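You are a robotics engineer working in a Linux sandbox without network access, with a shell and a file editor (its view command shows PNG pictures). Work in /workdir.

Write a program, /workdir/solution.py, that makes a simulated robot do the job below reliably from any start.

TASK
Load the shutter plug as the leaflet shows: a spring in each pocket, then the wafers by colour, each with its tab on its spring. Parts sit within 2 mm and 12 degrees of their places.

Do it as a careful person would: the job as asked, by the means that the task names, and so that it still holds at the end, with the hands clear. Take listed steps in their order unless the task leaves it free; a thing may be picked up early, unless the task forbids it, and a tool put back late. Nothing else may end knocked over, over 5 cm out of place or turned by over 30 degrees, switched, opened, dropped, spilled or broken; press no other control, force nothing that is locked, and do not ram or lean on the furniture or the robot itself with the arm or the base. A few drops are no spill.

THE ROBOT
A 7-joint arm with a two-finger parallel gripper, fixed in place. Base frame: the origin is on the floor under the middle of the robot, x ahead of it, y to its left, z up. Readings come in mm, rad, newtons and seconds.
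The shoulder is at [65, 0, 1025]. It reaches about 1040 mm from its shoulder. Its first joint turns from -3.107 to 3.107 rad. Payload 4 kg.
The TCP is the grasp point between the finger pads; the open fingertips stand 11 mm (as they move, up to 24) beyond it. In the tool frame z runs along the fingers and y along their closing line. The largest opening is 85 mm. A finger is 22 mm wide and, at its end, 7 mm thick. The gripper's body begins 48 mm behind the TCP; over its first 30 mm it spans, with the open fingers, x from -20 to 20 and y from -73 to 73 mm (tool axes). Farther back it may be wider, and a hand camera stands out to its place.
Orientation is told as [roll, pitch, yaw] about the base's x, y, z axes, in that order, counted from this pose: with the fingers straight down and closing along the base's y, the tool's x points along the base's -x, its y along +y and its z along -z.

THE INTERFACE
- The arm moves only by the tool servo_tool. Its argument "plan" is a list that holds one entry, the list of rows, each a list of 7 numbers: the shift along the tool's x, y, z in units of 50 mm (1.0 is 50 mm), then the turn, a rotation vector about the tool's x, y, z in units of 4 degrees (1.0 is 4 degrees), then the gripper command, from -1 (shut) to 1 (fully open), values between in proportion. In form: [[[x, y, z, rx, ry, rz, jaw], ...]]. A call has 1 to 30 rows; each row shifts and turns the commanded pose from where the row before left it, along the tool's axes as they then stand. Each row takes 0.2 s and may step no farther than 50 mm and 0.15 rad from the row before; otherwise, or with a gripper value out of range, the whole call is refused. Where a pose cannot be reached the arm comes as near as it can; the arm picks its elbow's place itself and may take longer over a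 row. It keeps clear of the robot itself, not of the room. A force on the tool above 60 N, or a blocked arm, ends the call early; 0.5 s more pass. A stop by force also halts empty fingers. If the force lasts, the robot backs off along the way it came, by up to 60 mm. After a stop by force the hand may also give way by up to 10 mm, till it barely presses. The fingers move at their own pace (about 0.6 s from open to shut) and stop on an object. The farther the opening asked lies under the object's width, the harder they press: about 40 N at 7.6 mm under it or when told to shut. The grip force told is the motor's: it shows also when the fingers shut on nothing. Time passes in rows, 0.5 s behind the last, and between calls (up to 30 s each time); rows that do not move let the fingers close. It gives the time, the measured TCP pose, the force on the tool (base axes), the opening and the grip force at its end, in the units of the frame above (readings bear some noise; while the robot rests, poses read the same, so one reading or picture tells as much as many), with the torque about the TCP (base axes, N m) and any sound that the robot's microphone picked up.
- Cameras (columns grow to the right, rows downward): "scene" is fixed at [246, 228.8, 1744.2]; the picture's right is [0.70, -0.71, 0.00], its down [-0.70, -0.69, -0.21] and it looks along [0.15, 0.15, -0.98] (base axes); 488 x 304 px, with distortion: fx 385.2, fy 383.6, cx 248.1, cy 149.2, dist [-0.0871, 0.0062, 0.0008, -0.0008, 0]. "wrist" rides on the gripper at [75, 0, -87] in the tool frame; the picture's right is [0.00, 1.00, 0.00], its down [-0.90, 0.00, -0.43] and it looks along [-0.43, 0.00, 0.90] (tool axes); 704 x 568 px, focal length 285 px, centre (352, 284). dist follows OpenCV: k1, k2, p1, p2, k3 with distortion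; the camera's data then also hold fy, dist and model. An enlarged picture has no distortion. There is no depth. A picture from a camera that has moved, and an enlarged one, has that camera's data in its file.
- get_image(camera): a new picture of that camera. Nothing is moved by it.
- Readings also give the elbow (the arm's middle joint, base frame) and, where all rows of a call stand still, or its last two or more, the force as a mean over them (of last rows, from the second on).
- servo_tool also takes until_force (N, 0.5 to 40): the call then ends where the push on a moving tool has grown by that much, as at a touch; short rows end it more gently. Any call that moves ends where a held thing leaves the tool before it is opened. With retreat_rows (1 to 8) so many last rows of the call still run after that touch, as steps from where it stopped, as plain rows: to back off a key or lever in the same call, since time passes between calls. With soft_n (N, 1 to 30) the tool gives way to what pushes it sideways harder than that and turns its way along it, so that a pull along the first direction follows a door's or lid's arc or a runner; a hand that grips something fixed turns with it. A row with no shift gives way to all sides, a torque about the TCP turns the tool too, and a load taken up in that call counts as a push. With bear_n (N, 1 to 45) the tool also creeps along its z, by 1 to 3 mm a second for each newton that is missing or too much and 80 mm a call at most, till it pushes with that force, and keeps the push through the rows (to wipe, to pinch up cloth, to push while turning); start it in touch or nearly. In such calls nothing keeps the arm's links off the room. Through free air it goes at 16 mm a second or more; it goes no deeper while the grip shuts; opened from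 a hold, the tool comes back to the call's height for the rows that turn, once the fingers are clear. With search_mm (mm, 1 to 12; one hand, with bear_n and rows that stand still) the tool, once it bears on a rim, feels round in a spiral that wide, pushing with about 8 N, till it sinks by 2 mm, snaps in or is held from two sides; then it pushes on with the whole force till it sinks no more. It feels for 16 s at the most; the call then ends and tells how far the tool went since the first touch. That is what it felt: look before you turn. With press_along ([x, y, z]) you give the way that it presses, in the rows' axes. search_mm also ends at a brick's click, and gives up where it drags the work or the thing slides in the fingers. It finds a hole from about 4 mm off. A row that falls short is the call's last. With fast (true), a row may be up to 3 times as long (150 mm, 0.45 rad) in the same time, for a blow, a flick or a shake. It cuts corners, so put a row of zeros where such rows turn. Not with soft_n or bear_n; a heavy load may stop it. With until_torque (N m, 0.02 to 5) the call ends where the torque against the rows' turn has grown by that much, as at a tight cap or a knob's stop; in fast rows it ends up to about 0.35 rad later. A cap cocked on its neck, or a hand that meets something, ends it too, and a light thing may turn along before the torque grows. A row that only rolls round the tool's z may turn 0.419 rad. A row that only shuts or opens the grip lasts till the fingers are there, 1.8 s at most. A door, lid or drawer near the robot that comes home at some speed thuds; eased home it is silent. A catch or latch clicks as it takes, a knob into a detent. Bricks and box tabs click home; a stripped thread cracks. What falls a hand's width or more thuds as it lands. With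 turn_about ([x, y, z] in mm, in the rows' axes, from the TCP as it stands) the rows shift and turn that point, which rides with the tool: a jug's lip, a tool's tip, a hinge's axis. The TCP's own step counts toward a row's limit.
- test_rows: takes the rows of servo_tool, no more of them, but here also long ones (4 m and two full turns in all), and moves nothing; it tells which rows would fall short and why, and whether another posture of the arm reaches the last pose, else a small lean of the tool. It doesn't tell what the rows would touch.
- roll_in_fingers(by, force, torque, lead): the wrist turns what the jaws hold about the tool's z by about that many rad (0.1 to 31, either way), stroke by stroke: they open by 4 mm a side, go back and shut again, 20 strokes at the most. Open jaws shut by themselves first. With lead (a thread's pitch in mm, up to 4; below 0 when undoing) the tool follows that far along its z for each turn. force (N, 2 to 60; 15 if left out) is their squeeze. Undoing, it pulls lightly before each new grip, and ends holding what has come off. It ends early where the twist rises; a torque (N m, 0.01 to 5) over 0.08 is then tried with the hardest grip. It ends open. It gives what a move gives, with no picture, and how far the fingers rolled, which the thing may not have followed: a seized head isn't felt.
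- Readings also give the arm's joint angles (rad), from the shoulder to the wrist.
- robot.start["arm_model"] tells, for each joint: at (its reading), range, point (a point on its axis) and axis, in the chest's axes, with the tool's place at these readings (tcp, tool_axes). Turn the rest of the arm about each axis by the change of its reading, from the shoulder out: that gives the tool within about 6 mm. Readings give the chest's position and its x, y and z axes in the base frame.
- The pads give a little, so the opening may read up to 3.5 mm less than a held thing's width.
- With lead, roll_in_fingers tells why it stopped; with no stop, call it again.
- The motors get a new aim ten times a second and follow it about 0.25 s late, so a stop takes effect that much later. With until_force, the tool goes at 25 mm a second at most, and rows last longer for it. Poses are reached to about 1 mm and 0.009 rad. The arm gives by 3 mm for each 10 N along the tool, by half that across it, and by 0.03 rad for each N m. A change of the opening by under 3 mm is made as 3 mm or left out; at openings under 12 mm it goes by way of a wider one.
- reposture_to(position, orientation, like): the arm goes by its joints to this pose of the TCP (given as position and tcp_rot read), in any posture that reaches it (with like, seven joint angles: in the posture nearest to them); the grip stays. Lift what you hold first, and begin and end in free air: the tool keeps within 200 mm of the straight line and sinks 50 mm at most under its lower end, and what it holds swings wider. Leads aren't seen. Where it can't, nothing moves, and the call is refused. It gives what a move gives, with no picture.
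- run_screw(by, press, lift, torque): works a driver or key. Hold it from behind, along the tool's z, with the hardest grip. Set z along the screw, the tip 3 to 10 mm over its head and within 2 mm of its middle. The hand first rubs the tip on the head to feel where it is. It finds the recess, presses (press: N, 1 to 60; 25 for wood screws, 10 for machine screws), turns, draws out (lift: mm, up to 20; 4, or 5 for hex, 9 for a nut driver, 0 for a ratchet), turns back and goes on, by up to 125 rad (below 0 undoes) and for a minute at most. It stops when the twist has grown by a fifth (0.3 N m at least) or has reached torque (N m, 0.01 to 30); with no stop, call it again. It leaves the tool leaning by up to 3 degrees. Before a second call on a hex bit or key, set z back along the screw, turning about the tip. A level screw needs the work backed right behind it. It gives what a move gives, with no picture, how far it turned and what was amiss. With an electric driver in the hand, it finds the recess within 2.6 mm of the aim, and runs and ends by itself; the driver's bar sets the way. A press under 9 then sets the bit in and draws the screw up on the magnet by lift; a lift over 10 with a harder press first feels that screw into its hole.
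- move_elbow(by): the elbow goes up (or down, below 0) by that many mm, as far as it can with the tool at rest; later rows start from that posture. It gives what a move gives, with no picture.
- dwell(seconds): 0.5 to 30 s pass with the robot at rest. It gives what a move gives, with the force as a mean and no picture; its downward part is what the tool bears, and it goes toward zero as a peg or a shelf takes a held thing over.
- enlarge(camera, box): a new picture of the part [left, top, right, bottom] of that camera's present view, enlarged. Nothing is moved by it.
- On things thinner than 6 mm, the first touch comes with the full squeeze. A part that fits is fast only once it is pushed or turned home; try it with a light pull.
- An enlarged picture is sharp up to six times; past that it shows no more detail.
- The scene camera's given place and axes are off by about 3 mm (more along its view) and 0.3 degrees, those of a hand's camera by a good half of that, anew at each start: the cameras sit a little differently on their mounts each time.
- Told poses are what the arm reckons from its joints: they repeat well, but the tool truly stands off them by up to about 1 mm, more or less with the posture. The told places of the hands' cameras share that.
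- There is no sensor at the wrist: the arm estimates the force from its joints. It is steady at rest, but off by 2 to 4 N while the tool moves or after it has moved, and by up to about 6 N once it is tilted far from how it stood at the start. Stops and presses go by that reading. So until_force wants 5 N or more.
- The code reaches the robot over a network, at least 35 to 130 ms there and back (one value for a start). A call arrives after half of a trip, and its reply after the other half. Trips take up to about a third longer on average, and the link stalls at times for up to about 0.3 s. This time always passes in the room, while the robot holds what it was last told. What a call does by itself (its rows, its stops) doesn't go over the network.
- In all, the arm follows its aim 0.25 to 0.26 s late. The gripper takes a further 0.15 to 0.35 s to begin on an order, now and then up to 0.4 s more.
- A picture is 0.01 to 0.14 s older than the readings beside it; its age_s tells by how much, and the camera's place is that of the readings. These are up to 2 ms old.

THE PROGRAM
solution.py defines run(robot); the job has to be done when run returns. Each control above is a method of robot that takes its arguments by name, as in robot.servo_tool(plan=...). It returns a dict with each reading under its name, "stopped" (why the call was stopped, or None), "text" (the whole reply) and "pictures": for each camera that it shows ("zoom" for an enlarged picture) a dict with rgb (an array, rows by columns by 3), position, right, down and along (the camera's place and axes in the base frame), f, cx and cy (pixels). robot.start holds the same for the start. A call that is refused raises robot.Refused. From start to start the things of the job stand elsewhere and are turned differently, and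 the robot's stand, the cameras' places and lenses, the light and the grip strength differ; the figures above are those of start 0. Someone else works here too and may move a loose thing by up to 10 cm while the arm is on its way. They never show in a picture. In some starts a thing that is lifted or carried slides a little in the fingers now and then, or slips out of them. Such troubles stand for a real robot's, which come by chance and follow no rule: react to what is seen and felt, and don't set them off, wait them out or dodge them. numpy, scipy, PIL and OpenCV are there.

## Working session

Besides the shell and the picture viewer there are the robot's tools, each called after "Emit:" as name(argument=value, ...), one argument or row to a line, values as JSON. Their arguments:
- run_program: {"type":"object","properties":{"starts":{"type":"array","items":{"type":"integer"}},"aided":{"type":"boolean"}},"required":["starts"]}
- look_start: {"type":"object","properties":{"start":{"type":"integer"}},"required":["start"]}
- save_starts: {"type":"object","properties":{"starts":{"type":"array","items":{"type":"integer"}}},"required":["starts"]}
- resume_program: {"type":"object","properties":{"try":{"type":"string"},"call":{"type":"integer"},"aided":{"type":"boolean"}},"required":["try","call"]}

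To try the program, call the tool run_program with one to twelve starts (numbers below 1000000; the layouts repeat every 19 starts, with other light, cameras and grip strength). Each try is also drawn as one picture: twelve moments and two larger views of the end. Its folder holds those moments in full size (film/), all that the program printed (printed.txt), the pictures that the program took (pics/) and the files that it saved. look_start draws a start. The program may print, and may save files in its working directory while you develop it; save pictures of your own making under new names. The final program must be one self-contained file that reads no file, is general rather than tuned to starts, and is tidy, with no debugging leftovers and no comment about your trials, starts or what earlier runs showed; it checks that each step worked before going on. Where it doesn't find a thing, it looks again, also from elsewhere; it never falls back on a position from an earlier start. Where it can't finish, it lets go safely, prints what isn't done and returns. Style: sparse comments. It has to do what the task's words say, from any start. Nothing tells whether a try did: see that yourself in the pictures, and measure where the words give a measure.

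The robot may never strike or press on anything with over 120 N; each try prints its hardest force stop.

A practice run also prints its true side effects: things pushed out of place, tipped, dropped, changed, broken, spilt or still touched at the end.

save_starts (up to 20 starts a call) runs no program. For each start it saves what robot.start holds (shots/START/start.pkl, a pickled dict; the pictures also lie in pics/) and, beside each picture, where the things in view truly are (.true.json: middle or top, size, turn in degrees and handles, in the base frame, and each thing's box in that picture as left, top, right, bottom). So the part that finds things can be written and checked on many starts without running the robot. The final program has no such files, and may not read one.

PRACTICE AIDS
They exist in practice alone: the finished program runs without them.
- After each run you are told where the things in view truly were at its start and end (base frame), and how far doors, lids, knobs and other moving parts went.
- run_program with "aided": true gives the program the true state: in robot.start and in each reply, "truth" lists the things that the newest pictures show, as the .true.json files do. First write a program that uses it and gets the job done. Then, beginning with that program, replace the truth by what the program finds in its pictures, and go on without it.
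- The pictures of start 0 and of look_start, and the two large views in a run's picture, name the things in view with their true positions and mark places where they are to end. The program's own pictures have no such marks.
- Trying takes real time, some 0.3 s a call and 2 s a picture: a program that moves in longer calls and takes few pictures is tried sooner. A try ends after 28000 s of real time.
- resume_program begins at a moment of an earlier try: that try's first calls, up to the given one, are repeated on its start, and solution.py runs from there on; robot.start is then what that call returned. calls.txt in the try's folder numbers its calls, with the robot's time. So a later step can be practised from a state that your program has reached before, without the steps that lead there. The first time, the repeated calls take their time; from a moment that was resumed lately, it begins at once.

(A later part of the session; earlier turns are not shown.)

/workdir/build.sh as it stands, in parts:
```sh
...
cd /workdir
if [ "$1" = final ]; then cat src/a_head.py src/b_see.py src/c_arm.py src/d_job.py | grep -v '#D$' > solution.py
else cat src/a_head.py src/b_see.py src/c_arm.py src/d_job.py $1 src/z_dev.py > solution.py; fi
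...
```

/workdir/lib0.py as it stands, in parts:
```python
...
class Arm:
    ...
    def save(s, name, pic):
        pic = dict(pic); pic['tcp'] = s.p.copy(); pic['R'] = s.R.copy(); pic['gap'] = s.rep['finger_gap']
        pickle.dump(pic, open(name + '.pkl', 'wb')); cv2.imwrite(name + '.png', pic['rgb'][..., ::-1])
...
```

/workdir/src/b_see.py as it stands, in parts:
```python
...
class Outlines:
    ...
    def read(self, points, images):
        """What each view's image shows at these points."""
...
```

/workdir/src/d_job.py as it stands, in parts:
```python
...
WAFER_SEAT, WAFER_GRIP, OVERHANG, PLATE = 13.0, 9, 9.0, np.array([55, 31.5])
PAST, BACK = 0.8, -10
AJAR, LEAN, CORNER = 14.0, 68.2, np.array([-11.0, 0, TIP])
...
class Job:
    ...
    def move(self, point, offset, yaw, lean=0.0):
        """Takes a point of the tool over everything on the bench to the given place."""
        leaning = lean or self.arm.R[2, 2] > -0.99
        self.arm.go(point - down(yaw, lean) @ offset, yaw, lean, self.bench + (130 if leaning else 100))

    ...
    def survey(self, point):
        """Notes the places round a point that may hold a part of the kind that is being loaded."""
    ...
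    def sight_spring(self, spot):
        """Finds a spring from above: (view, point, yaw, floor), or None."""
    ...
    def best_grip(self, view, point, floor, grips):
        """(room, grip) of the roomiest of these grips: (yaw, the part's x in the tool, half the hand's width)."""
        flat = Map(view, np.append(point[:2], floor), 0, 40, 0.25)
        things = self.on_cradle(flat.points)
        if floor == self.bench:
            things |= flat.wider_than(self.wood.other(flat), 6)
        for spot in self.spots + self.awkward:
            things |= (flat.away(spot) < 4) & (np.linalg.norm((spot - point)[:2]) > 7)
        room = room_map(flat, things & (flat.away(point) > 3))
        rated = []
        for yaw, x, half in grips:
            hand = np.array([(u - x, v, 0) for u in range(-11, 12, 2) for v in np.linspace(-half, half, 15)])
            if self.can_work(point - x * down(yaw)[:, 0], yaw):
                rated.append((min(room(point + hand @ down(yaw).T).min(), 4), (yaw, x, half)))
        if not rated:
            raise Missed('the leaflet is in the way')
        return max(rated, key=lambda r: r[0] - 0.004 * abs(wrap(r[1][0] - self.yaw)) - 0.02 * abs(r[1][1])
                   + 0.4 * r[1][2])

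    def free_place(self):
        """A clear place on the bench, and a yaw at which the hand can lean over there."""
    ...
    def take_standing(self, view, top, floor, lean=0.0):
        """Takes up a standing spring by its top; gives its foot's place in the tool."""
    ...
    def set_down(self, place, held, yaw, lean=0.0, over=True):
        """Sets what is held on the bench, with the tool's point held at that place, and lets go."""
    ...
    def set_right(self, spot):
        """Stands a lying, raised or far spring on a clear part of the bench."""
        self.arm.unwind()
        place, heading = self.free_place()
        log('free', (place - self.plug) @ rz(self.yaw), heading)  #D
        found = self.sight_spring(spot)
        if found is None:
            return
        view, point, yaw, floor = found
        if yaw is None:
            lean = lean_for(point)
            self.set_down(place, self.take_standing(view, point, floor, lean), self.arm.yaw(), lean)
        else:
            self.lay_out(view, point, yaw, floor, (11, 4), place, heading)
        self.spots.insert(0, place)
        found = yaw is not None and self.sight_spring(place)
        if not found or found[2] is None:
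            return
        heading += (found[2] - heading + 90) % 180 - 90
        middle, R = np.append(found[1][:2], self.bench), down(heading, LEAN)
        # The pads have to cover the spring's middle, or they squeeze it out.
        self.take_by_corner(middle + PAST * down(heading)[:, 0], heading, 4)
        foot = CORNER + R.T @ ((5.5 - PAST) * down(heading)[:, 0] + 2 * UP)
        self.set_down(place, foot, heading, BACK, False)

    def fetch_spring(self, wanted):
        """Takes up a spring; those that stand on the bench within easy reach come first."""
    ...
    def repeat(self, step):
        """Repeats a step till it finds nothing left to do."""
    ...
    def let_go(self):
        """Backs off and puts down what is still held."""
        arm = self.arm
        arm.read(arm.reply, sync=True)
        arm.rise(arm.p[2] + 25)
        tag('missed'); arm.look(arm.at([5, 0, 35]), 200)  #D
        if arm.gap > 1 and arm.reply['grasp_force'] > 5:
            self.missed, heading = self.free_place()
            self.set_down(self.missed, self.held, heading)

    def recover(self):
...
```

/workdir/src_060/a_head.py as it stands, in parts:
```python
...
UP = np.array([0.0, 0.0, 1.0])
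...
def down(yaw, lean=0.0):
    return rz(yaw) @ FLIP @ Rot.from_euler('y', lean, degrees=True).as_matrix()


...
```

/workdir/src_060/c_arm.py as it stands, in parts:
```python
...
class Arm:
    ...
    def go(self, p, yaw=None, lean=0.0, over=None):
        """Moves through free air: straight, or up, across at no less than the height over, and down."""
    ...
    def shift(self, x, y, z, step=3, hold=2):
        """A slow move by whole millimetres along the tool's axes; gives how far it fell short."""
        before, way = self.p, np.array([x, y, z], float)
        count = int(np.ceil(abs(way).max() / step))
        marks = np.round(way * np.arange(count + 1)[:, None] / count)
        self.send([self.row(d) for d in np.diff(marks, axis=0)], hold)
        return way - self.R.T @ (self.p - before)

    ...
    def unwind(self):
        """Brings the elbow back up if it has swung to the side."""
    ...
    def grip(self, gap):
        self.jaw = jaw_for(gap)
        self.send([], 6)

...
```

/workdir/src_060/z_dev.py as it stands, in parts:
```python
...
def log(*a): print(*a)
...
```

```bash
cd /workdir && grep -n "MISSED\|While\|BEGIN\|RESULT" runs/066_start106/log.txt | head -50; echo; grep -n "MISSED\|While\|BEGIN\|RESULT" runs/066_start115/log.txt | head -50
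```

```text
27:MISSED the arm did not get there [337.6 323.9 836.5] 4.0 [-0.056, 1.25, -1.489, 2.527, -0.967, -1.272, 1.443]
33:MISSED the arm did not get there [354.7 332.9 894.4] 4.0 [0.232, 1.517, -2.068, 1.728, -1.712, -2.047, 3.058]
37:MISSED the arm did not get there [352.2 332.8 928.5] 4.0 [0.232, 1.435, -2.077, 1.684, -1.78, -2.047, 3.065]
41:MISSED the arm did not get there [350.4 332.1 953.1] 4.0 [0.236, 1.381, -2.089, 1.655, -1.82, -2.059, 3.06]
45:MISSED the arm did not get there [347.  331.7 979.6] 4.0 [0.234, 1.316, -2.093, 1.62, -1.868, -2.056, 3.06]
51:MISSED the arm did not get there [355.1 333.3 895.2] 4.0 [0.232, 1.513, -2.065, 1.728, -1.712, -2.044, 3.058]
55:MISSED the arm did not get there [353.1 332.9 929.8] 4.0 [0.237, 1.44, -2.089, 1.681, -1.775, -2.061, 3.061]
59:MISSED the arm did not get there [351.  331.9 954.3] 4.0 [0.23, 1.374, -2.086, 1.656, -1.822, -2.051, 3.058]
63:MISSED the arm did not get there [347.3 331.7 981.6] 4.0 [0.232, 1.307, -2.086, 1.613, -1.873, -2.051, 3.061]
69:MISSED the arm did not get there [353.9 332.2 895.2] 4.0 [0.234, 1.51, -2.061, 1.728, -1.717, -2.047, 3.053]
73:MISSED the arm did not get there [351.8 332.1 929.4] 4.0 [0.241, 1.438, -2.084, 1.681, -1.778, -2.063, 3.058]
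77:MISSED the arm did not get there [349.7 331.3 954.2] 4.0 [0.23, 1.374, -2.082, 1.655, -1.829, -2.051, 3.058]
81:MISSED the arm did not get there [346.8 330.4 980.6] 4.0 [0.229, 1.307, -2.082, 1.613, -1.88, -2.049, 3.063]
87:MISSED the arm did not get there [354.4 332.6 895.3] 4.0 [0.23, 1.515, -2.068, 1.726, -1.716, -2.047, 3.058]
91:MISSED the arm did not get there [352.6 332.6 930.2] 4.0 [0.232, 1.431, -2.077, 1.679, -1.785, -2.049, 3.067]
95:MISSED the arm did not get there [349.7 332.3 954.3] 4.0 [0.239, 1.379, -2.089, 1.649, -1.824, -2.061, 3.056]
99:MISSED the arm did not get there [346.6 331.1 981.4] 4.0 [0.232, 1.312, -2.093, 1.616, -1.873, -2.054, 3.06]
103:MISSED the arm did not get there [ 344.3  331.  1000.1] 4.0 [0.23, 1.262, -2.087, 1.581, -1.909, -2.053, 3.065]
109:MISSED the arm did not get there [354.4 332.6 895. ] 4.0 [0.234, 1.51, -2.059, 1.724, -1.717, -2.047, 3.065]
113:MISSED the arm did not get there [353.  332.4 929.5] 4.0 [0.239, 1.436, -2.082, 1.677, -1.778, -2.063, 3.063]
117:While withdrawing: the arm did not get there

25:BEGIN 0.8 -10
63:RESULT 0.8 -10 standing
74:BEGIN 0.6 -12
85:MISSED the fingers do not hold the part [399.  271.4 768. ] 6.1 [0.48, 0.726, -0.281, 1.89, 0.346, 0.569, 2.154]
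107:MISSED the arm did not get there [285.3 257.8 893.8] 13.9 [-0.044, 0.979, -1.627, 2.042, -2.135, -1.354, 1.984]
127:MISSED the arm did not get there [288.  320.2 871.4] 4.1 [-0.246, 1.045, -1.517, 2.534, 2.065, 0.805, -1.363]
150:MISSED the arm did not get there [288.  321.3 871.6] 4.1 [-0.251, 1.009, -1.48, 2.531, -1.049, -0.749, 1.758]
172:MISSED the arm did not get there [287.9 320.1 868.5] 4.1 [-0.244, 1.063, -1.517, 2.534, 2.065, 0.815, -1.358]
195:MISSED the arm did not get there [288.1 319.5 871.3] 4.1 [-0.258, 1.051, -1.518, 2.531, 2.059, 0.792, -1.347]
218:MISSED the arm did not get there [288.8 320.1 871.6] 4.1 [-0.257, 1.009, -1.484, 2.527, -1.063, -0.745, 1.772]
242:MISSED the arm did not get there [288.2 319.7 871.1] 4.1 [-0.253, 1.045, -1.518, 2.529, 2.051, 0.796, -1.349]
264:MISSED the arm did not get there [287.8 321.2 870.7] 4.1 [-0.246, 1.044, -1.513, 2.529, 2.058, 0.796, -1.354]
287:MISSED the arm did not get there [288.1 320.9 871. ] 4.1 [-0.251, 1.007, -1.478, 2.531, -1.051, -0.747, 1.758]
313:BEGIN 1.0 -8
350:RESULT 1.0 -8 standing
361:MISSED the arm did not get there [286.7 325.8 882.8] 4.1 [0.065, 0.689, -1.321, 2.525, 2.009, 0.822, -1.983]
384:MISSED the arm did not get there [289.2 326.8 887.5] 4.1 [0.895, 0.258, -0.079, 2.524, -0.11, -0.271, 0.093]
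407:MISSED the arm did not get there [289. 326. 886.] 4.1 [0.641, 0.291, -0.389, 2.529, -0.407, -0.325, 0.396]
430:MISSED the arm did not get there [289.2 326.3 886.5] 4.1 [0.871, 0.265, -0.113, 2.532, -0.164, -0.293, 0.147]
454:MISSED the arm did not get there [288.5 326.3 884.3] 4.1 [0.48, 0.335, -0.592, 2.529, -0.578, -0.377, 0.578]
```

```bash
cd /workdir && for s in 100 112; do grep -n -B22 -A8 "corner held 0" runs/066_start$s/log.txt | head -60; done
```

```text
412-lower 7 0.1 [485.3 379.6 768.9] [-3.1, 0.3, -1.9]
413-touch 0.2 [485.4 379.7 767.1] [-3.1, 0.5, -2.4]
414-touch 0.4 [485.4 379.6 765.3] [-3.1, 0.2, -1.8]
415-touch 1.0 [485.6 379.9 763.9] [-2.4, 0.2, 0.4]
416-touch 2.9 [485.7 380.1 763.8] [-3.3, -0.6, 4.0]
417-      [v116_flat t=1251.4]
418-flat held 11.1 [-0.5   0.61 -0.03]
419-      [v117_down t=1268.4]
420-touch 0.2 [491.4 386.5 768.1] [-1.6, 1.1, -0.8]
421-touch 0.2 [491.4 386.5 766.1] [-2.6, 1.1, -1.1]
422-touch 0.2 [491.7 386.4 764.1] [-2.1, 1.6, -2.5]
423-touch 2.1 [491.8 386.6 764. ] [-2.6, 1.2, 0.9]
424-set down [ 0.38  0.59 -0.03]
425-      [v118_sight t=1285.1]
426-ring [493.57 384.4  750.23] 0.02 coil [491.78 387.81 742.03] 135 0.102
427-      [v119_corner t=1297.2]
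428-touch -0.2 [479.1 400.5 760.6] [-1.3, 0.6, -2.4]
429-touch 0.7 [479.  400.6 759.2] [-1.1, 1.2, -3.5]
430-touch 2.7 [479.  400.7 759. ] [-1.6, 0.4, 1.4]
431-corner [-0.46 -0.12  0.07]
432-      [v120_corner t=1302.2]
433-      [v121_corner t=1304.6]
434:corner held 0.0
435-Trying again: the fingers do not hold the part
436-MISSED the fingers do not hold the part [479.1 401.4 758.7] 0.0 [1.614, 1.634, 1.161, 0.953, -0.129, 1.346, -1.885]
437-      [v122_missed t=1306.3]
438-      [v123_tile t=1318.9]
439-Done: six springs and six wafers are in.
440-      [v124_missed t=1321.1]
441-real time 957.8604679107666
123-flat grip 4 90 0.0 22.5
124-lower 7 -0.1 [472.9 356.5 767.5] [-0.1, 0.3, 2.9]
125-touch 0.2 [472.3 356.1 765.7] [0.0, 0.9, 0.6]
126-touch 0.2 [472.1 355.9 763.7] [0.9, 1.6, 2.0]
127-touch 1.2 [472.5 356.2 762.7] [-0.3, 1.4, 5.6]
128-      [v038_flat t=331.8]
129-flat held 11.2 [ 0.4  -0.12 -0.12]
130-      [v039_down t=345.3]
131-touch 0.4 [423.4 320.  767.3] [-1.8, -0.5, 0.7]
132-touch 0.3 [423.4 320.  765.2] [-0.5, 0.8, 0.2]
133-touch 0.3 [423.3 320.  763.2] [-2.4, 0.7, 1.2]
134-touch 1.9 [423.4 320.2 762.8] [-1.9, -0.3, 4.4]
135-set down [ 0.15  0.2  -0.12]
136-      [v040_sight t=361.6]
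137-ring [422.24 320.04 749.12] 0.02 coil [425.38 318.61 740.92] 135 0.113
138-      [v041_corner t=378.5]
139-touch -0.5 [437.7 306.  759.7] [-1.9, -0.9, 3.0]
140-touch -0.2 [437.8 306.  757.7] [-2.2, -0.4, 3.6]
141-touch 1.7 [438.  306.1 757.4] [-1.7, -1.8, 7.2]
142-corner [-0.5   0.06  0.58]
143-      [v042_corner t=383.2]
144-      [v043_corner t=385.5]
145:corner held 0.0
146-Trying again: the fingers do not hold the part
147-MISSED the fingers do not hold the part [437.9 306.8 757.3] 0.0 [-0.271, 1.634, -1.108, 1.182, 0.182, 1.309, 1.957]
148-      [v044_missed t=387.1]
149-      [v045_tile t=396.0]
150-spot [-65.86 -91.1  -28.  ]
151-spot [   0.05 -229.44  -28.  ]
152-      [v046_sight t=397.8]
153-ring [426.4  327.32 749.12] -0.0 coil [419.98 310.81 740.92] 93 0.001
```

```bash
cd /workdir && sed -n 1,34p runs/066_start106/log.txt; echo ......; sed -n 72,130p runs/066_start115/log.txt; echo; sed -n 118,122p runs/066_start112/log.txt; grep -n BEGIN runs/066_start112/log.txt | head -3;  grep -n BEGIN runs/066_start100/log.txt | tail -2; sed -n 150,175p runs/066_start112/log.txt
```

```text
mount [ 76.7   -1.79 -88.99] 1.0
      [v001_find_plug t=13.8]
      [v002_find_plug t=13.8]
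plug [424.04 388.69 773.94] -44.82925434380232 0.963963963963964
      [v003_plug t=20.0]
fit (array([424.51, 389.53, 776.59]), -44.80170948461028, 0.9453551912568307)
      [v004_plug t=21.4]
fit (array([424.4 , 389.47, 776.67]), -44.82064316215564, 0.9398907103825137)
      [v005_over t=26.2]
front -229.5
      [v006_tile t=28.1]
spot [-65.29  24.72 -28.  ]
spot [-67.86 -44.8  -28.  ]
spot [-159.15  -62.    -28.  ]
spot [-145.95   48.32  -28.  ]
spot [-196.71  -59.78  -28.  ]
spot [  1.34  -6.3  -28.  ]
      [v007_sight t=30.1]
ring [395.16 453.22 750.83] 0.96 coil [395.11 449.91 742.63] 90 0.042
grip 4 108.18882367661703 0.0
lower 6 0.4 [392.6 460.8 780.9] [-1.6, -0.7, 3.0]
lower 10 0.5 [392.3 460.1 771. ] [-0.9, -0.4, 2.3]
held [ 7.43 -0.   30.37] 4.0
      [v008_over t=57.1]
astray [337.6 323.9 836.5] [336.3  323.   766.11] [-0.056, 1.25, -1.489, 2.527, -0.967, -1.272, 1.443] [-2.1, 1.6, 1.2]
Trying again: the arm did not get there
MISSED the arm did not get there [337.6 323.9 836.5] 4.0 [-0.056, 1.25, -1.489, 2.527, -0.967, -1.272, 1.443]
      [v009_missed t=66.1]
      [v010_over t=69.4]
astray above [355.1 333.2 894.7] [356.03 338.44 840.67] [0.234, 1.517, -2.068, 1.724, -1.712, -2.049, 3.06] [-1.1, 0.1, 1.4]
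astray [354.7 332.9 894.4] [355.95 338.39 840.61] [0.232, 1.517, -2.068, 1.728, -1.712, -2.047, 3.058] [-1.2, 0.2, 1.1]
Trying again: the arm did not get there
MISSED the arm did not get there [354.7 332.9 894.4] 4.0 [0.232, 1.517, -2.068, 1.728, -1.712, -2.047, 3.058]
      [v011_missed t=77.8]
......
spot [  64.31 -149.57  -28.  ]
spot [125.23 -81.68 -28.  ]
BEGIN 0.6 -12
      [v023_over t=198.5]
free [   0.  -174.5  -36. ] 135.01589784884118
      [v024_sight t=200.8]
ring [400.31 269.78 750.79] -0.03 coil [399.24 271.06 742.59] 90 0.11
flat grip 4 270 0.0 22.5
lower 7 -1.3 [398.5 271.2 768.7] [0.7, 0.8, 2.1]
touch 1.3 [398.8 271.2 768. ] [1.0, -0.4, 2.6]
      [v025_flat t=220.0]
flat held 6.1 [-0.19  0.44  3.41]
Trying again: the fingers do not hold the part
MISSED the fingers do not hold the part [399.  271.4 768. ] 6.1 [0.48, 0.726, -0.281, 1.89, 0.346, 0.569, 2.154]
      [v026_missed t=223.8]
      [v027_tile t=229.0]
spot [  65.02 -149.9   -28.  ]
spot [152.31 -90.65 -28.  ]
      [v028_sight t=230.8]
ring [400.42 272.56 750.79] -0.03 coil [399.36 271.22 742.59] 90 0.108
      [v029_sight t=232.7]
ring [499.16 254.44 750.79] -0.01 coil [499.23 253.07 742.59] 24 0.012
      [v030_tile t=236.6]
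      [v031_tile t=238.5]
spot [-202.46 -126.23  -28.  ]
spot [-248.88  -79.31  -28.  ]
      [v032_sight t=240.2]
ring [226.76 478.79 750.79] 0.86 coil [229.   481.1  742.59] 45 0.037
grip 4 -44.98410215115881 0.0
lower 6 -0.6 [232.  473.9 780.7] [-1.2, -1.2, 2.5]
lower 10 -0.5 [232.2 473.7 770.8] [0.5, -1.4, 2.6]
held [ 7.54 -0.   30.19] 4.1
      [v033_over t=265.5]
astray [285.3 257.8 893.8] [281.51 248.05 904.83] [-0.044, 0.979, -1.627, 2.042, -2.135, -1.354, 1.984] [2.6, 0.3, -0.5]
Trying again: the arm did not get there
MISSED the arm did not get there [285.3 257.8 893.8] 13.9 [-0.044, 0.979, -1.627, 2.042, -2.135, -1.354, 1.984]
      [v034_missed t=281.8]
      [v035_tile t=296.6]
spot [  -9.35 -273.42  -28.  ]
spot [  35.44 -305.16  -28.  ]
spot [ -56.73 -300.7   -28.  ]
      [v036_tile t=298.9]
spot [-36.82 -75.75 -28.  ]
spot [-139.04 -117.73  -28.  ]
spot [   2.59 -181.    -28.  ]
spot [-100.99  -73.64  -28.  ]
      [v037_sight t=300.9]
ring [379.04 397.88 750.79] 0.71 coil [375.54 397.91 742.59] 0 0.034
grip 4 -44.98410215115881 0.0
lower 6 -0.0 [384.7 392.7 781.5] [2.6, -0.3, 0.4]
lower 10 -0.3 [384.5 392.3 771.2] [0.6, -0.5, 1.5]
held [ 7.84 -0.   30.6 ] 4.1
      [v038_over t=323.7]
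astray [288.  320.2 871.4] [286.62 318.89 766.02] [-0.246, 1.045, -1.517, 2.534, 2.065, 0.805, -1.363] [1.0, 0.2, -0.1]
Trying again: the arm did not get there
MISSED the arm did not get there [288.  320.2 871.4] 4.1 [-0.246, 1.045, -1.517, 2.534, 2.065, 0.805, -1.363]
      [v039_missed t=333.9]
      [v040_over t=337.6]
      [v041_down t=344.6]

BEGIN 1.0 -8
      [v036_over t=311.1]
free [  -0. -149.  -36.] -45.23718026078319
      [v037_sight t=313.2]
ring [473.29 352.94 749.12] 0.02 coil [472.04 356.39 740.92] 135 0.108
26:BEGIN 0.8 -10
71:BEGIN 0.6 -12
118:BEGIN 1.0 -8
359:BEGIN 0.8 -10
406:BEGIN 0.6 -12
spot [-65.86 -91.1  -28.  ]
spot [   0.05 -229.44  -28.  ]
      [v046_sight t=397.8]
ring [426.4  327.32 749.12] -0.0 coil [419.98 310.81 740.92] 93 0.001
      [v047_sight t=399.5]
ring [418.9  409.81 749.12] -0.02 coil [416.07 411.39 740.92] 135 0.108
      [v048_sight t=401.4]
ring [479.71 515.16 749.12] 0.69 coil [479.55 518.39 740.92] 90 0.039
grip 4 -45.23718026078319 0.0
lower 6 -0.3 [485.5 509.7 779.6] [-0.1, -0.3, 1.7]
lower 10 -0.3 [485.2 509.7 769.6] [-0.4, -0.5, 2.0]
held [ 7.8  -0.   30.66] 4.0
      [v049_over t=424.3]
      [v050_tile t=437.2]
spot [-68.62 -89.92 -28.  ]
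spot [  3.96 -92.19 -28.  ]
BEGIN 0.8 -10
      [v051_over t=439.8]
free [  -0. -149.  -36.] -45.23718026078319
      [v052_sight t=442.0]
ring [468.09 353.4  749.12] 0.01 coil [468.81 354.31 740.92] 126 0.11
flat grip 4 90 0.0 22.5
lower 7 -0.4 [469.3 354.5 767.6] [-1.2, 1.3, 3.1]
touch 0.2 [469.3 354.3 765.8] [-0.6, 1.1, 2.0]
touch 0.2 [469.2 354.7 763.8] [0.3, 1.1, 2.1]
touch 1.0 [469.5 354.8 762.6] [0.7, 1.1, 3.5]
```

```bash
cd /workdir && python3 -c "
from PIL import Image
import glob
fs=['runs/066_start100/v119_corner.png','runs/066_start100/v120_corner.png','runs/066_start100/v121_corner.png','runs/066_start112/v041_corner.png','runs/066_start112/v042_corner.png','runs/066_start112/v043_corner.png']
ims=[Image.open(f).resize((528,426)) for f in fs]
W=Image.new('RGB',(528*3,426*2))
for i,im in enumerate(ims): W.paste(im,(528*(i%3),426*(i//3)))
W.save('/tmp/m.png')
"
```

```text
(no output)
```

View /tmp/m.png

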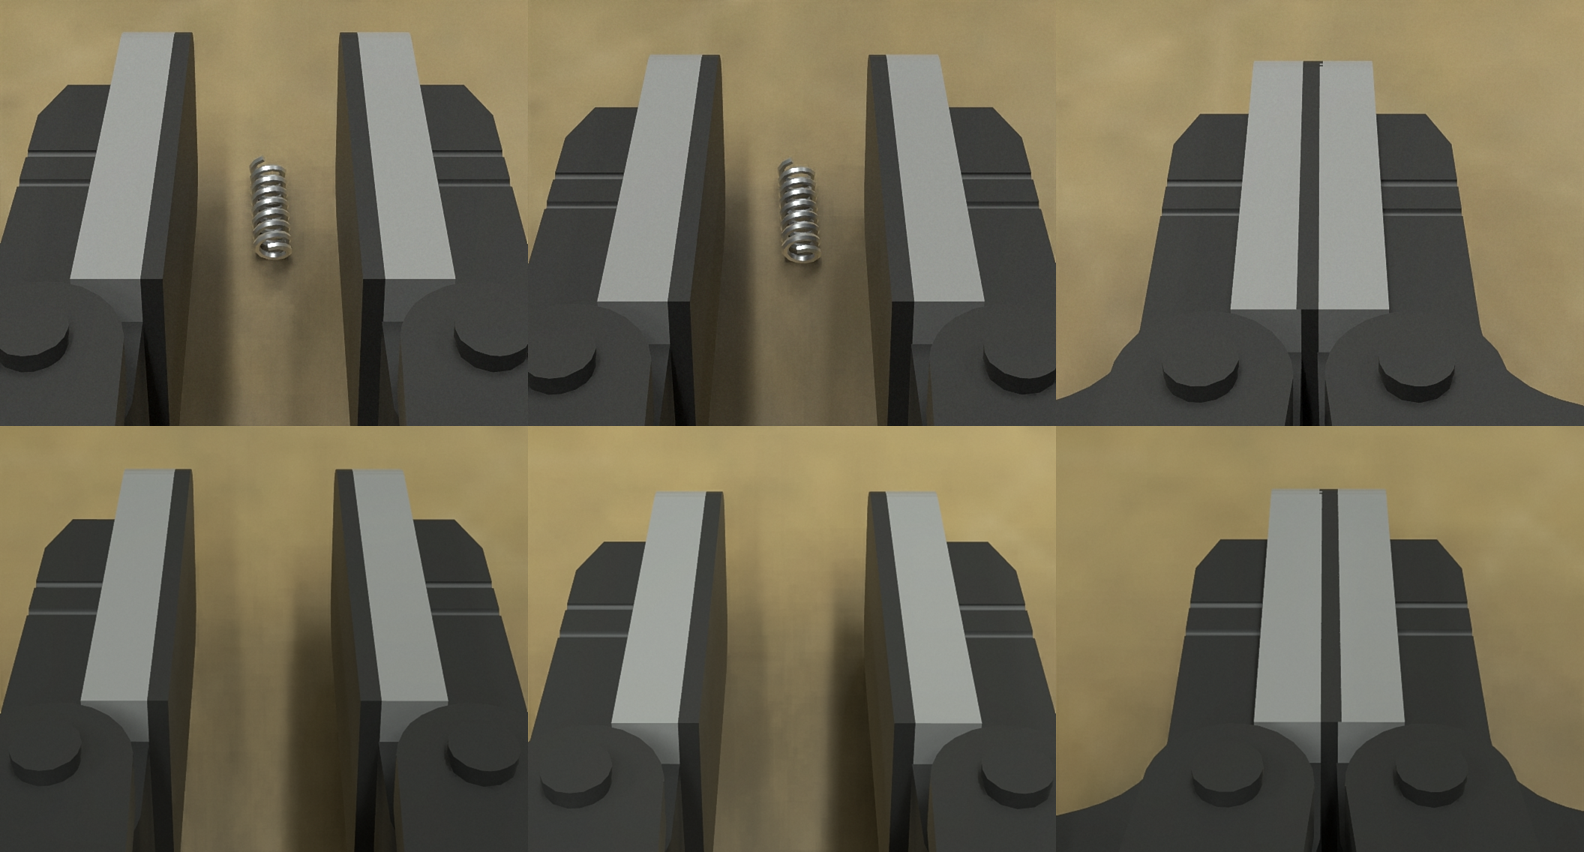

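```bash
cd /workdir && for r in 061 062 063 064 065 066; do echo "== $r"; cat runs/${r}_start*/log.txt 2>/dev/null | grep "^RESULT" | sort | uniq -c; done; ls runs/066_start100 | grep -v "^v[0-9]" | head -20; python3 - <<'E'
import glob,re
rows=[]
for f in sorted(glob.glob('runs/06[1-6]_start*/log.txt')):
    past=None;c=None
    for l in open(f):
        if l.startswith('BEGIN'): past=l.split()[1:]
        if l.startswith('corner ['): c=[float(x) for x in re.findall(r'-?\d+\.?\d*',l)]
        if l.startswith('corner held') and past:
            rows.append((f,past,c,float(l.split()[2])))
for r in rows:
    if r[3]<3: print(r)
print(len(rows))
E
```

```text
== 061
== 062
== 063
== 064
== 065
== 066
     29 RESULT 0.6 -12 standing
      1 RESULT 0.8 -10 lying
     30 RESULT 0.8 -10 standing
      1 RESULT 1.0 -8 lying
     30 RESULT 1.0 -8 standing
calls.txt
film
film.png
log.txt
pics
printed.txt
solution.py
('runs/066_start100/log.txt', ['0.6', '-12'], [-0.46, -0.12, 0.07], 0.0)
('runs/066_start112/log.txt', ['1.0', '-8'], [-0.5, 0.06, 0.58], 0.0)
95
```

```bash
cd /workdir && for r in 061 062 063 064 065; do echo "== $r"; ls -d runs/${r}_*; f=$(ls -d runs/${r}_* | head -1); tail -45 $f/solution.py | head -20 >/dev/null; cat runs/${r}_start*/log.txt | grep -i "RESULT\|corner held\|^STAND\|^GOT" | cut -c1-60 | sort | uniq -c | sort -rn | head -30; done; cat src/x_corner.py src/x_stand.py src/x_sq.py
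```

```text
== 061
runs/061_start1011
== 062
runs/062_start1011
== 063
runs/063_start1011
== 064
runs/064_start1011
== 065
runs/065_start1011


def work(self):
    a = self.arm
    a.jaw = jaw_for(AJAR)
    a.mount = np.array(MOUNT)
    rng = np.random.default_rng(SEED)
    class W: grey = 130
    fwd = unit(a.R[:, 2] * [1, 1, 0])
    mid = a.at(CORNER) + 0.8 * fwd; mid[2] = 742
    for dx, n in PLAN:
      for i in range(n):
        view = a.look(mid, 118)
        mid, yaw, score = coil_at(view, mid, 3, W)
        a.shift(12, 0, -5)
        point = mid - 2 * UP + (dx + rng.uniform(-0.3, 0.3)) * fwd + rng.uniform(-0.6, 0.6) * a.R[:, 1]
        a.align(CORNER, point + 12 * UP)
        a.shift(-8, 0, 3)
        a.touch((-2, 0, 1), 12)
        before = (a.at(CORNER) - mid) @ np.array([fwd, a.R[:, 1], UP]).T
        a.grip(0)
        log('GRIP', dx, i, a.gap, before, yaw, round(score, 3))
        if a.gap < 2:
            tag('c'); a.look()
            return
        a.grip(AJAR)
Job.work = work
Job.withdraw = lambda self: None
MOUNT = [75.93, 0.1, -86.3]
SEED = 2
PLAN = [(-2.4, 40), (0.5, 40)]

VAR = [0]
VARIANTS = [(2, 'gentle', 1), (2, 'gentle', 0), (4, 'plain', 1), (0, 'gentle', 1), (4, 'plain', 0), (4, 'gentle', 1)]
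def work(self):
    a = self.arm
    self.repeat(self.get_bearings); self.measure_plug(self.yaw - 90)
    self.search_for(patches, 16, TILES)
    n = [0]
    def step():
        held = self.fetch_wafer(1)
        log('GOT', n[0], a.reply['t'])
        if a.reply['t'] > 900: return False
        n[0] += 1
        place, heading = self.free_place()
        self.set_down(place, held, self.yaw - 90)
        a.go(a.p + (place[2] + 16 - a.at([0, 0, TIP])[2]) * UP); a.shift(0, 14 if n[0] % 3 else -14, 0, 3); a.shift(0, 0, -20, 5)
        log('KNOCKED', n[0], a.reply['t'])
        self.spots, self.dismissed = [], []
        self.survey(place)
        self.spots.sort(key=lambda spot: np.linalg.norm((spot - place)[:2]))
        self.racked_wafer = lambda metal: None
        return True
    self.repeat(step)
_sight = Job.sight_wafer
def _sw(self, *a):
    if self.arm.reply['t'] > 1000: raise Unfinished('time')
    return _sight(self, *a)
Job.sight_wafer = _sw
_sd = Job.set_down
def _sd2(self, place, held, yaw, lean=0.0, over=True):
    if lean != LEAN: return _sd(self, place, held, yaw, lean, over)
    arm = self.arm
    self.move(place + 35 * UP, held, yaw, 0)
    arm.go(place + 25 * UP - down(yaw, lean) @ held, yaw, lean)
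    for k in range(30):
        d, mode, back = VARIANTS[VAR[0] % len(VARIANTS)]; VAR[0] += 1
        R = down(yaw, lean + d)
        arm.go(place + 4 * UP - R @ held, yaw, lean + d)
        arm.touch(np.round(-2.2 * R[2]), 30)
        if back: arm.shift(2, 0, -1)
        if mode == 'gentle':
            arm.grip(12.5); arm.grip(15.6)
        arm.grip(24)
        tag('stand'); arm.look(place, 160)
        z = arm.at(held)[2] - place[2]
        arm.go(place + 0.8 * UP - down(yaw, lean) @ held, yaw, lean)
        arm.grip(9)
        ok = abs(arm.gap - 14) < 1
        log('TRIAL', k, d, mode, back, ok, round(z, 1), arm.gap, arm.reply['t'])
        if not ok or arm.reply['t'] > 1000:
            arm.grip(24); break
        arm.shift(4, 0, -2)
    arm.shift(0, 0, -25, 5)
Job.set_down = _sd2
Job.work = work

SQ = [5]
_grip = Arm.grip
def _grip2(self, gap):
    _grip(self, 11.4 - SQ[0] if abs(gap - 6.4) < 1e-6 else gap)
Arm.grip = _grip2
def work(self):
    a = self.arm
    self.find_plug(); self.learn_bench(); self.measure_plug(self.yaw - 90)
    self.search_for(patches, 16, TILES)
    self.racked_wafer('copper'); self.metals = {}
    held = self.fetch_wafer(1)
    place, heading = self.free_place()
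    self.set_down(place, held, heading + 90)
    spot, n, last = place, 0, None
    for trial in range(40):
        a.unwind()
        found = self.sight_wafer(spot, 'brass')
        if not found:
            self.spots = []; self.dismissed = []; self.survey(spot)
            spot = min(self.spots, key=lambda s: np.linalg.norm(s - place)); continue
        seen, middle, turn = found
        if last: log('RESULT', last, 'up' if turn[2, 1] > 0.9 else 'fell %.0f' % ((middle - place) @ rz(heading)[:, 0])); last = None
        if n >= 12: return
        body = WAFER @ turn.T + middle; spot = place
        try:
            if abs(turn[2, 2]) < 0.7:
                d = turn[:, 2] * np.sign(turn[:, 2] @ rz(heading)[:, 0]); d[2] = 0
                a.jaw = -1; z = body[:, 2].max() - 3
                p = np.append(middle[:2], z)
                self.move(p - 18 * d, [0, 0, TIP], bearing(d)); a.shift(-12, 0, 0, 2); a.shift(0, 0, -20, 5)
                spot = middle + 10 * d
            elif np.linalg.norm(middle - place) < 25 and abs(wrap(bearing(turn[:, 1]) - heading)) < 20:
                SQ[0] = (2, 5, 9)[n % 3]; bias = (-3.5, -7, 0, -3.5)[n // 3]; n += 1
                h = bearing(turn[:, 1]); point = np.append(middle[:2], self.bench) - 1.8 * rz(h)[:, 0]
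                last = (SQ[0], bias)
                self.take_by_corner(point, h, 11.4)
                foot = middle - 11 * turn[:, 1] - point
                self.set_down(place, CORNER + down(h, LEAN).T @ foot * [1, 0, 1], h, LEAN - 90 + bias, False)
            else:
                SQ[0] = 5
                self.shift_wafer(self.things_round(seen, body), body, turn, place, heading)
        except Missed as m:
            log('RESULT', last, 'slip', a.reply['t'], str(m)[:30]); last = None
            a.rise(a.p[2] + 25); a.grip(14)
Job.work = work
```

```bash
cd /workdir && for s in 101 102 104 105 115; do echo "== $s"; grep -B9 "MISSED the fingers" runs/066_start$s/log.txt | grep -v "\[v0\|\[v1\|Trying"; done; cat src/a_head.py | sed -n 1,75p
```

```text
== 101
ring [461.7  317.2  749.38] -0.04 coil [463.36 316.68 741.18] 117 0.121
flat grip 4 270 0.0 22.5
lower 7 0.2 [463.8 316.8 768.1] [0.4, 2.6, 0.9]
touch -0.0 [463.7 317.1 766.1] [0.2, 0.6, 0.4]
touch -0.0 [463.9 316.9 764.1] [2.3, 0.8, 1.3]
touch 2.0 [463.9 316.9 764.1] [1.5, 0.1, 4.8]
flat held 5.6 [0.66 0.48 0.92]
MISSED the fingers do not hold the part [464.  317.1 764.1] 5.6 [0.504, 0.843, -0.262, 1.602, 0.29, 0.733, 2.712]
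== 102
flat grip 4 90 0.0 22.5
lower 7 -0.4 [455.2 381.2 769. ] [0.5, -0.7, 1.3]
touch -0.2 [455.  381.  766.8] [-0.5, -0.4, 1.6]
touch -0.2 [455.1 381.3 764.8] [1.0, 0.3, 1.4]
touch 1.2 [455.3 381.5 764.2] [0.6, 0.9, 2.7]
touch 3.2 [455.3 381.5 764.2] [0.5, 0.9, 5.5]
flat held 5.9 [-0.04 -0.17 -0.1 ]
MISSED the fingers do not hold the part [455.2 380.4 764.4] 5.9 [0.506, 0.941, -0.468, 1.456, 0.497, 0.862, -0.349]
== 104
flat grip 4 270 0.0 22.5
lower 7 0.3 [345.9 364.7 769.9] [1.2, -1.3, 0.5]
touch -0.4 [345.6 364.  767.5] [1.7, -2.0, 0.1]
touch -0.6 [345.7 364.3 765.3] [1.5, -1.6, -0.8]
touch -0.0 [346.  364.2 763.9] [1.7, -1.5, 2.0]
touch 2.0 [346.  364.3 763.9] [1.3, -2.3, 4.9]
flat held 6.0 [-0.4  -0.64 -0.02]
MISSED the fingers do not hold the part [345.5 363.8 764.1] 6.0 [0.7, 0.778, -0.311, 1.789, 0.374, 0.634, 1.286]
== 105
flat grip 4 270 0.0 22.5
lower 7 0.5 [474.1 281.1 769.2] [-0.2, -2.0, -0.8]
touch 0.0 [474.3 281.1 767.2] [0.2, 0.0, 0.7]
touch -0.1 [474.4 281.1 765.1] [-0.6, -1.9, 1.7]
touch 0.8 [474.5 281.2 764. ] [-0.1, -2.3, 1.3]
touch 2.8 [474.5 281.3 764. ] [-1.3, -3.2, 5.5]
flat held 6.3 [0.63 0.81 0.62]
MISSED the fingers do not hold the part [474.9 282.1 764.4] 6.3 [0.272, 0.885, -0.536, 1.641, 0.593, 0.782, 1.539]
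== 115
free [   0.  -174.5  -36. ] 135.01589784884118
ring [400.31 269.78 750.79] -0.03 coil [399.24 271.06 742.59] 90 0.11
flat grip 4 270 0.0 22.5
lower 7 -1.3 [398.5 271.2 768.7] [0.7, 0.8, 2.1]
touch 1.3 [398.8 271.2 768. ] [1.0, -0.4, 2.6]
flat held 6.1 [-0.19  0.44  3.41]
MISSED the fingers do not hold the part [399.  271.4 768. ] 6.1 [0.48, 0.726, -0.281, 1.89, 0.346, 0.569, 2.154]
"""Loads the shutter plug: six springs into the pockets, then six wafers by colour."""
from itertools import product

import cv2
import numpy as np
from scipy.ndimage import distance_transform_edt, gaussian_filter1d, map_coordinates
from scipy.optimize import least_squares
from scipy.spatial import cKDTree
from scipy.spatial.transform import Rotation as Rot

FLIP = np.diag([-1.0, 1.0, -1.0])
UP = np.array([0.0, 0.0, 1.0])
CAM_AT = np.array([75.1, 0.0, -87.9])
CAM_AXES = np.array([[0, 1, 0], [-0.9025, 0, -0.4307], [-0.4307, 0, 0.9025]]).T
TIP = 24.0


def rz(deg):
    return Rot.from_euler('z', deg, degrees=True).as_matrix()


def down(yaw, lean=0.0):
    return rz(yaw) @ FLIP @ Rot.from_euler('y', lean, degrees=True).as_matrix()


def wrap(deg):
    return (deg + 180) % 360 - 180


def unit(v):
    return v / np.linalg.norm(v, axis=-1, keepdims=True)


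def blur(img, sigma):
    return cv2.GaussianBlur(img, (0, 0), sigma)


class View:
    """A picture with its camera's place."""

    def __init__(self, pic, at, axes):
        self.rgb = pic['rgb'].astype(np.float32)
        self.grey = self.rgb.mean(2)
        self.f = np.array([pic['f'], pic.get('fy', pic['f'])])
        self.c = np.array([pic['cx'], pic['cy']]) - 0.5
        self.at, self.axes = np.asarray(at, float), axes

    def px(self, points):
        q = (np.asarray(points) - self.at) @ self.axes
        return self.c + self.f * q[..., :2] / np.maximum(q[..., 2:], 1e-3)

    def ray(self, uv):
        return self.axes @ np.append((np.asarray(uv) - self.c) / self.f, 1.0)

    def lift(self, point, z):
        """The point at height z on the line of sight through the given one."""
        return self.at + (point - self.at) * (z - self.at[2]) / (point[2] - self.at[2])

    def sample(self, points, img=None):
        uv = self.px(points).astype(np.float32)
        return cv2.remap(self.rgb if img is None else img, uv[..., 0], uv[..., 1], cv2.INTER_LINEAR,
                         borderMode=cv2.BORDER_REPLICATE)

    def inside(self, points, margin=0):
        uv = self.px(points)
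        return ((uv >= margin) & (uv < np.array(self.grey.shape[::-1]) - 1 - margin)).all(-1)


def edge_offsets(img, uv, normal, span):
    """Where brightness rises most steeply along each normal, and how steeply."""
    t = np.arange(-span, span + 0.01, 0.5)
    line = uv[:, None] + normal[:, None] * t[None, :, None]
    side = normal[:, None, ::-1] * [-1, 1]
    profile = np.mean([map_coordinates(img, (line + k * side).T[::-1], order=1, mode='nearest').T
                       for k in (-2, -1, 0, 1, 2)], axis=0)
```

```bash
cd /workdir && for s in 101 102 104 105; do echo "== $s"; grep -B14 -A12 "MISSED the fingers" runs/066_start$s/log.txt | grep "ring\|spot\|flat\|MISSED"; done; cat runs/066_start*/log.txt | grep "flat held" | awk '{print int($3+0.5)}' | sort -n | uniq -c; cat runs/0[45]*_start*/log.txt | grep "flat held" | grep -v tilt | awk '{print int($3+0.5)}' | sort -n | uniq -c
```

```text
== 101
spot [   6.75 -137.39  -28.  ]
ring [461.7  317.2  749.38] -0.04 coil [463.36 316.68 741.18] 117 0.121
flat grip 4 270 0.0 22.5
      [v025_flat t=226.6]
flat held 5.6 [0.66 0.48 0.92]
MISSED the fingers do not hold the part [464.  317.1 764.1] 5.6 [0.504, 0.843, -0.262, 1.602, 0.29, 0.733, 2.712]
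spot [   6.92 -136.81  -28.  ]
ring [508.29 257.44 749.38] -0.0 coil [509.1  256.67 741.18] 30 0.016
ring [577.61 450.07 749.38] 0.83 coil [577.51 446.95 741.18] 90 0.038
== 102
ring [458.25 379.32 750.7 ] 0.03 coil [455.24 380.63 742.5 ] 135 0.113
flat grip 4 90 0.0 22.5
      [v051_flat t=475.4]
flat held 5.9 [-0.04 -0.17 -0.1 ]
MISSED the fingers do not hold the part [455.2 380.4 764.4] 5.9 [0.506, 0.941, -0.468, 1.456, 0.497, 0.862, -0.349]
spot [-34.27 -74.63 -28.  ]
spot [ -35.27 -132.5   -28.  ]
spot [ -74.44 -101.65  -28.  ]
spot [  51.27 -160.83  -28.  ]
spot [  80.44 -161.1   -28.  ]
spot [  -8.23 -157.26  -28.  ]
spot [  22.33 -160.33  -28.  ]
spot [ 111.23 -165.34  -28.  ]
spot [ 140.4  -166.07  -28.  ]
== 104
ring [347.67 365.2  750.32] -0.06 coil [345.91 364.37 742.12] 54 0.089
flat grip 4 270 0.0 22.5
      [v093_flat t=933.6]
flat held 6.0 [-0.4  -0.64 -0.02]
MISSED the fingers do not hold the part [345.5 363.8 764.1] 6.0 [0.7, 0.778, -0.311, 1.789, 0.374, 0.634, 1.286]
spot [  56.53 -151.38  -28.  ]
spot [ -30.84 -245.51  -28.  ]
spot [  36.22 -113.71  -28.  ]
ring [436.62 356.12 750.32] -0.0 coil [437.68 355.37 742.12] 51 0.019
ring [428.72 308.64 750.32] -0.07 coil [427.69 308.45 742.12] 57 0.094
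spot [-214.01   30.6   -28.  ]
spot [-296.07  -54.4   -28.  ]
== 105
ring [474.16 279.51 749.98] -0.07 coil [474.29 281.34 741.78] 60 0.086
flat grip 4 270 0.0 22.5
      [v078_flat t=774.7]
flat held 6.3 [0.63 0.81 0.62]
MISSED the fingers do not hold the part [474.9 282.1 764.4] 6.3 [0.272, 0.885, -0.536, 1.641, 0.593, 0.782, 1.539]
spot [  5.3  -91.05 -28.  ]
spot [ -27.09 -117.01  -28.  ]
ring [392.14 331.2  749.98] 0.02 coil [391.89 327.78 741.78] 63 0.098
spot [-202.22 -112.6   -28.  ]
spot [-241.92  -96.34  -28.  ]
ring [272.44 453.26 749.98] 0.93 coil [275.44 452.26 741.78] 162 0.038
      5 6
     96 11
      5 4
      9 11
```

```bash
cd /workdir && python3 - <<'E'
import re
p='src/d_job.py'; s=open(p).read()
s=s.replace("""            self.set_down(place, self.take_standing(view, point, floor, lean), self.arm.yaw(), lean)
""","""            self.set_down(place, self.take_standing(view, point, floor, lean), heading, lean)
""")
s=s.replace("""        if arm.gap > 1 and arm.reply['grasp_force'] > 5:
            self.missed, heading = self.free_place()
""","""        if arm.gap > 1 and arm.reply['grasp_force'] > 5:
            arm.unwind()
            self.missed, heading = self.free_place()
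""")
s=s.replace("+ 0.4 * r[1][2])","+ WIDE * r[1][2])").replace("PAST, BACK = 0.8, -10","PAST, BACK, WIDE = 0.8, -10, 0.4")
open(p,'w').write(s)
E
cat > src/x_lie.py <<'E'


VARIANTS = [(1.2, -8), (1.5, -8), (1.8, -6)]
WIDE = -0.4
def work(self):
    global PAST, BACK
    a = self.arm
    self.repeat(self.get_bearings)
    n = [int(abs(a.mount[1]) * 100)]
    def step():
        global PAST, BACK
        if a.reply['t'] > 1300: return False
        held = self.fetch_spring(6)
        keep = self.spots
        p, heading = self.free_place(); self.spots = []
        yaw = heading + 10 * (n[0] % 5 - 2)
        self.move(p + 35 * UP, held, yaw)
        a.go(p + 25 * UP - down(yaw, 40) @ held, yaw, 40)
        a.go(p + 7 * UP - down(yaw, 40) @ held); a.grip(14); a.shift(0, 0, -20, 5)
        self.survey(p); near = sorted(self.spots, key=lambda s: np.linalg.norm(s - p)); self.spots = keep
        n[0] += 1
        PAST, BACK = VARIANTS[n[0] % 3]
        if near:
            log('BEGIN', PAST, BACK)
            self.set_right(near[0])
            found = self.sight_spring(self.spots[0])
            log('RESULT', PAST, BACK, 'gone' if not found else 'standing' if found[2] is None else 'lying')
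        return True
    self.repeat(step)
Job.work = work
E
./build.sh src/x_lie.py
```

```text
1841 solution.py
```

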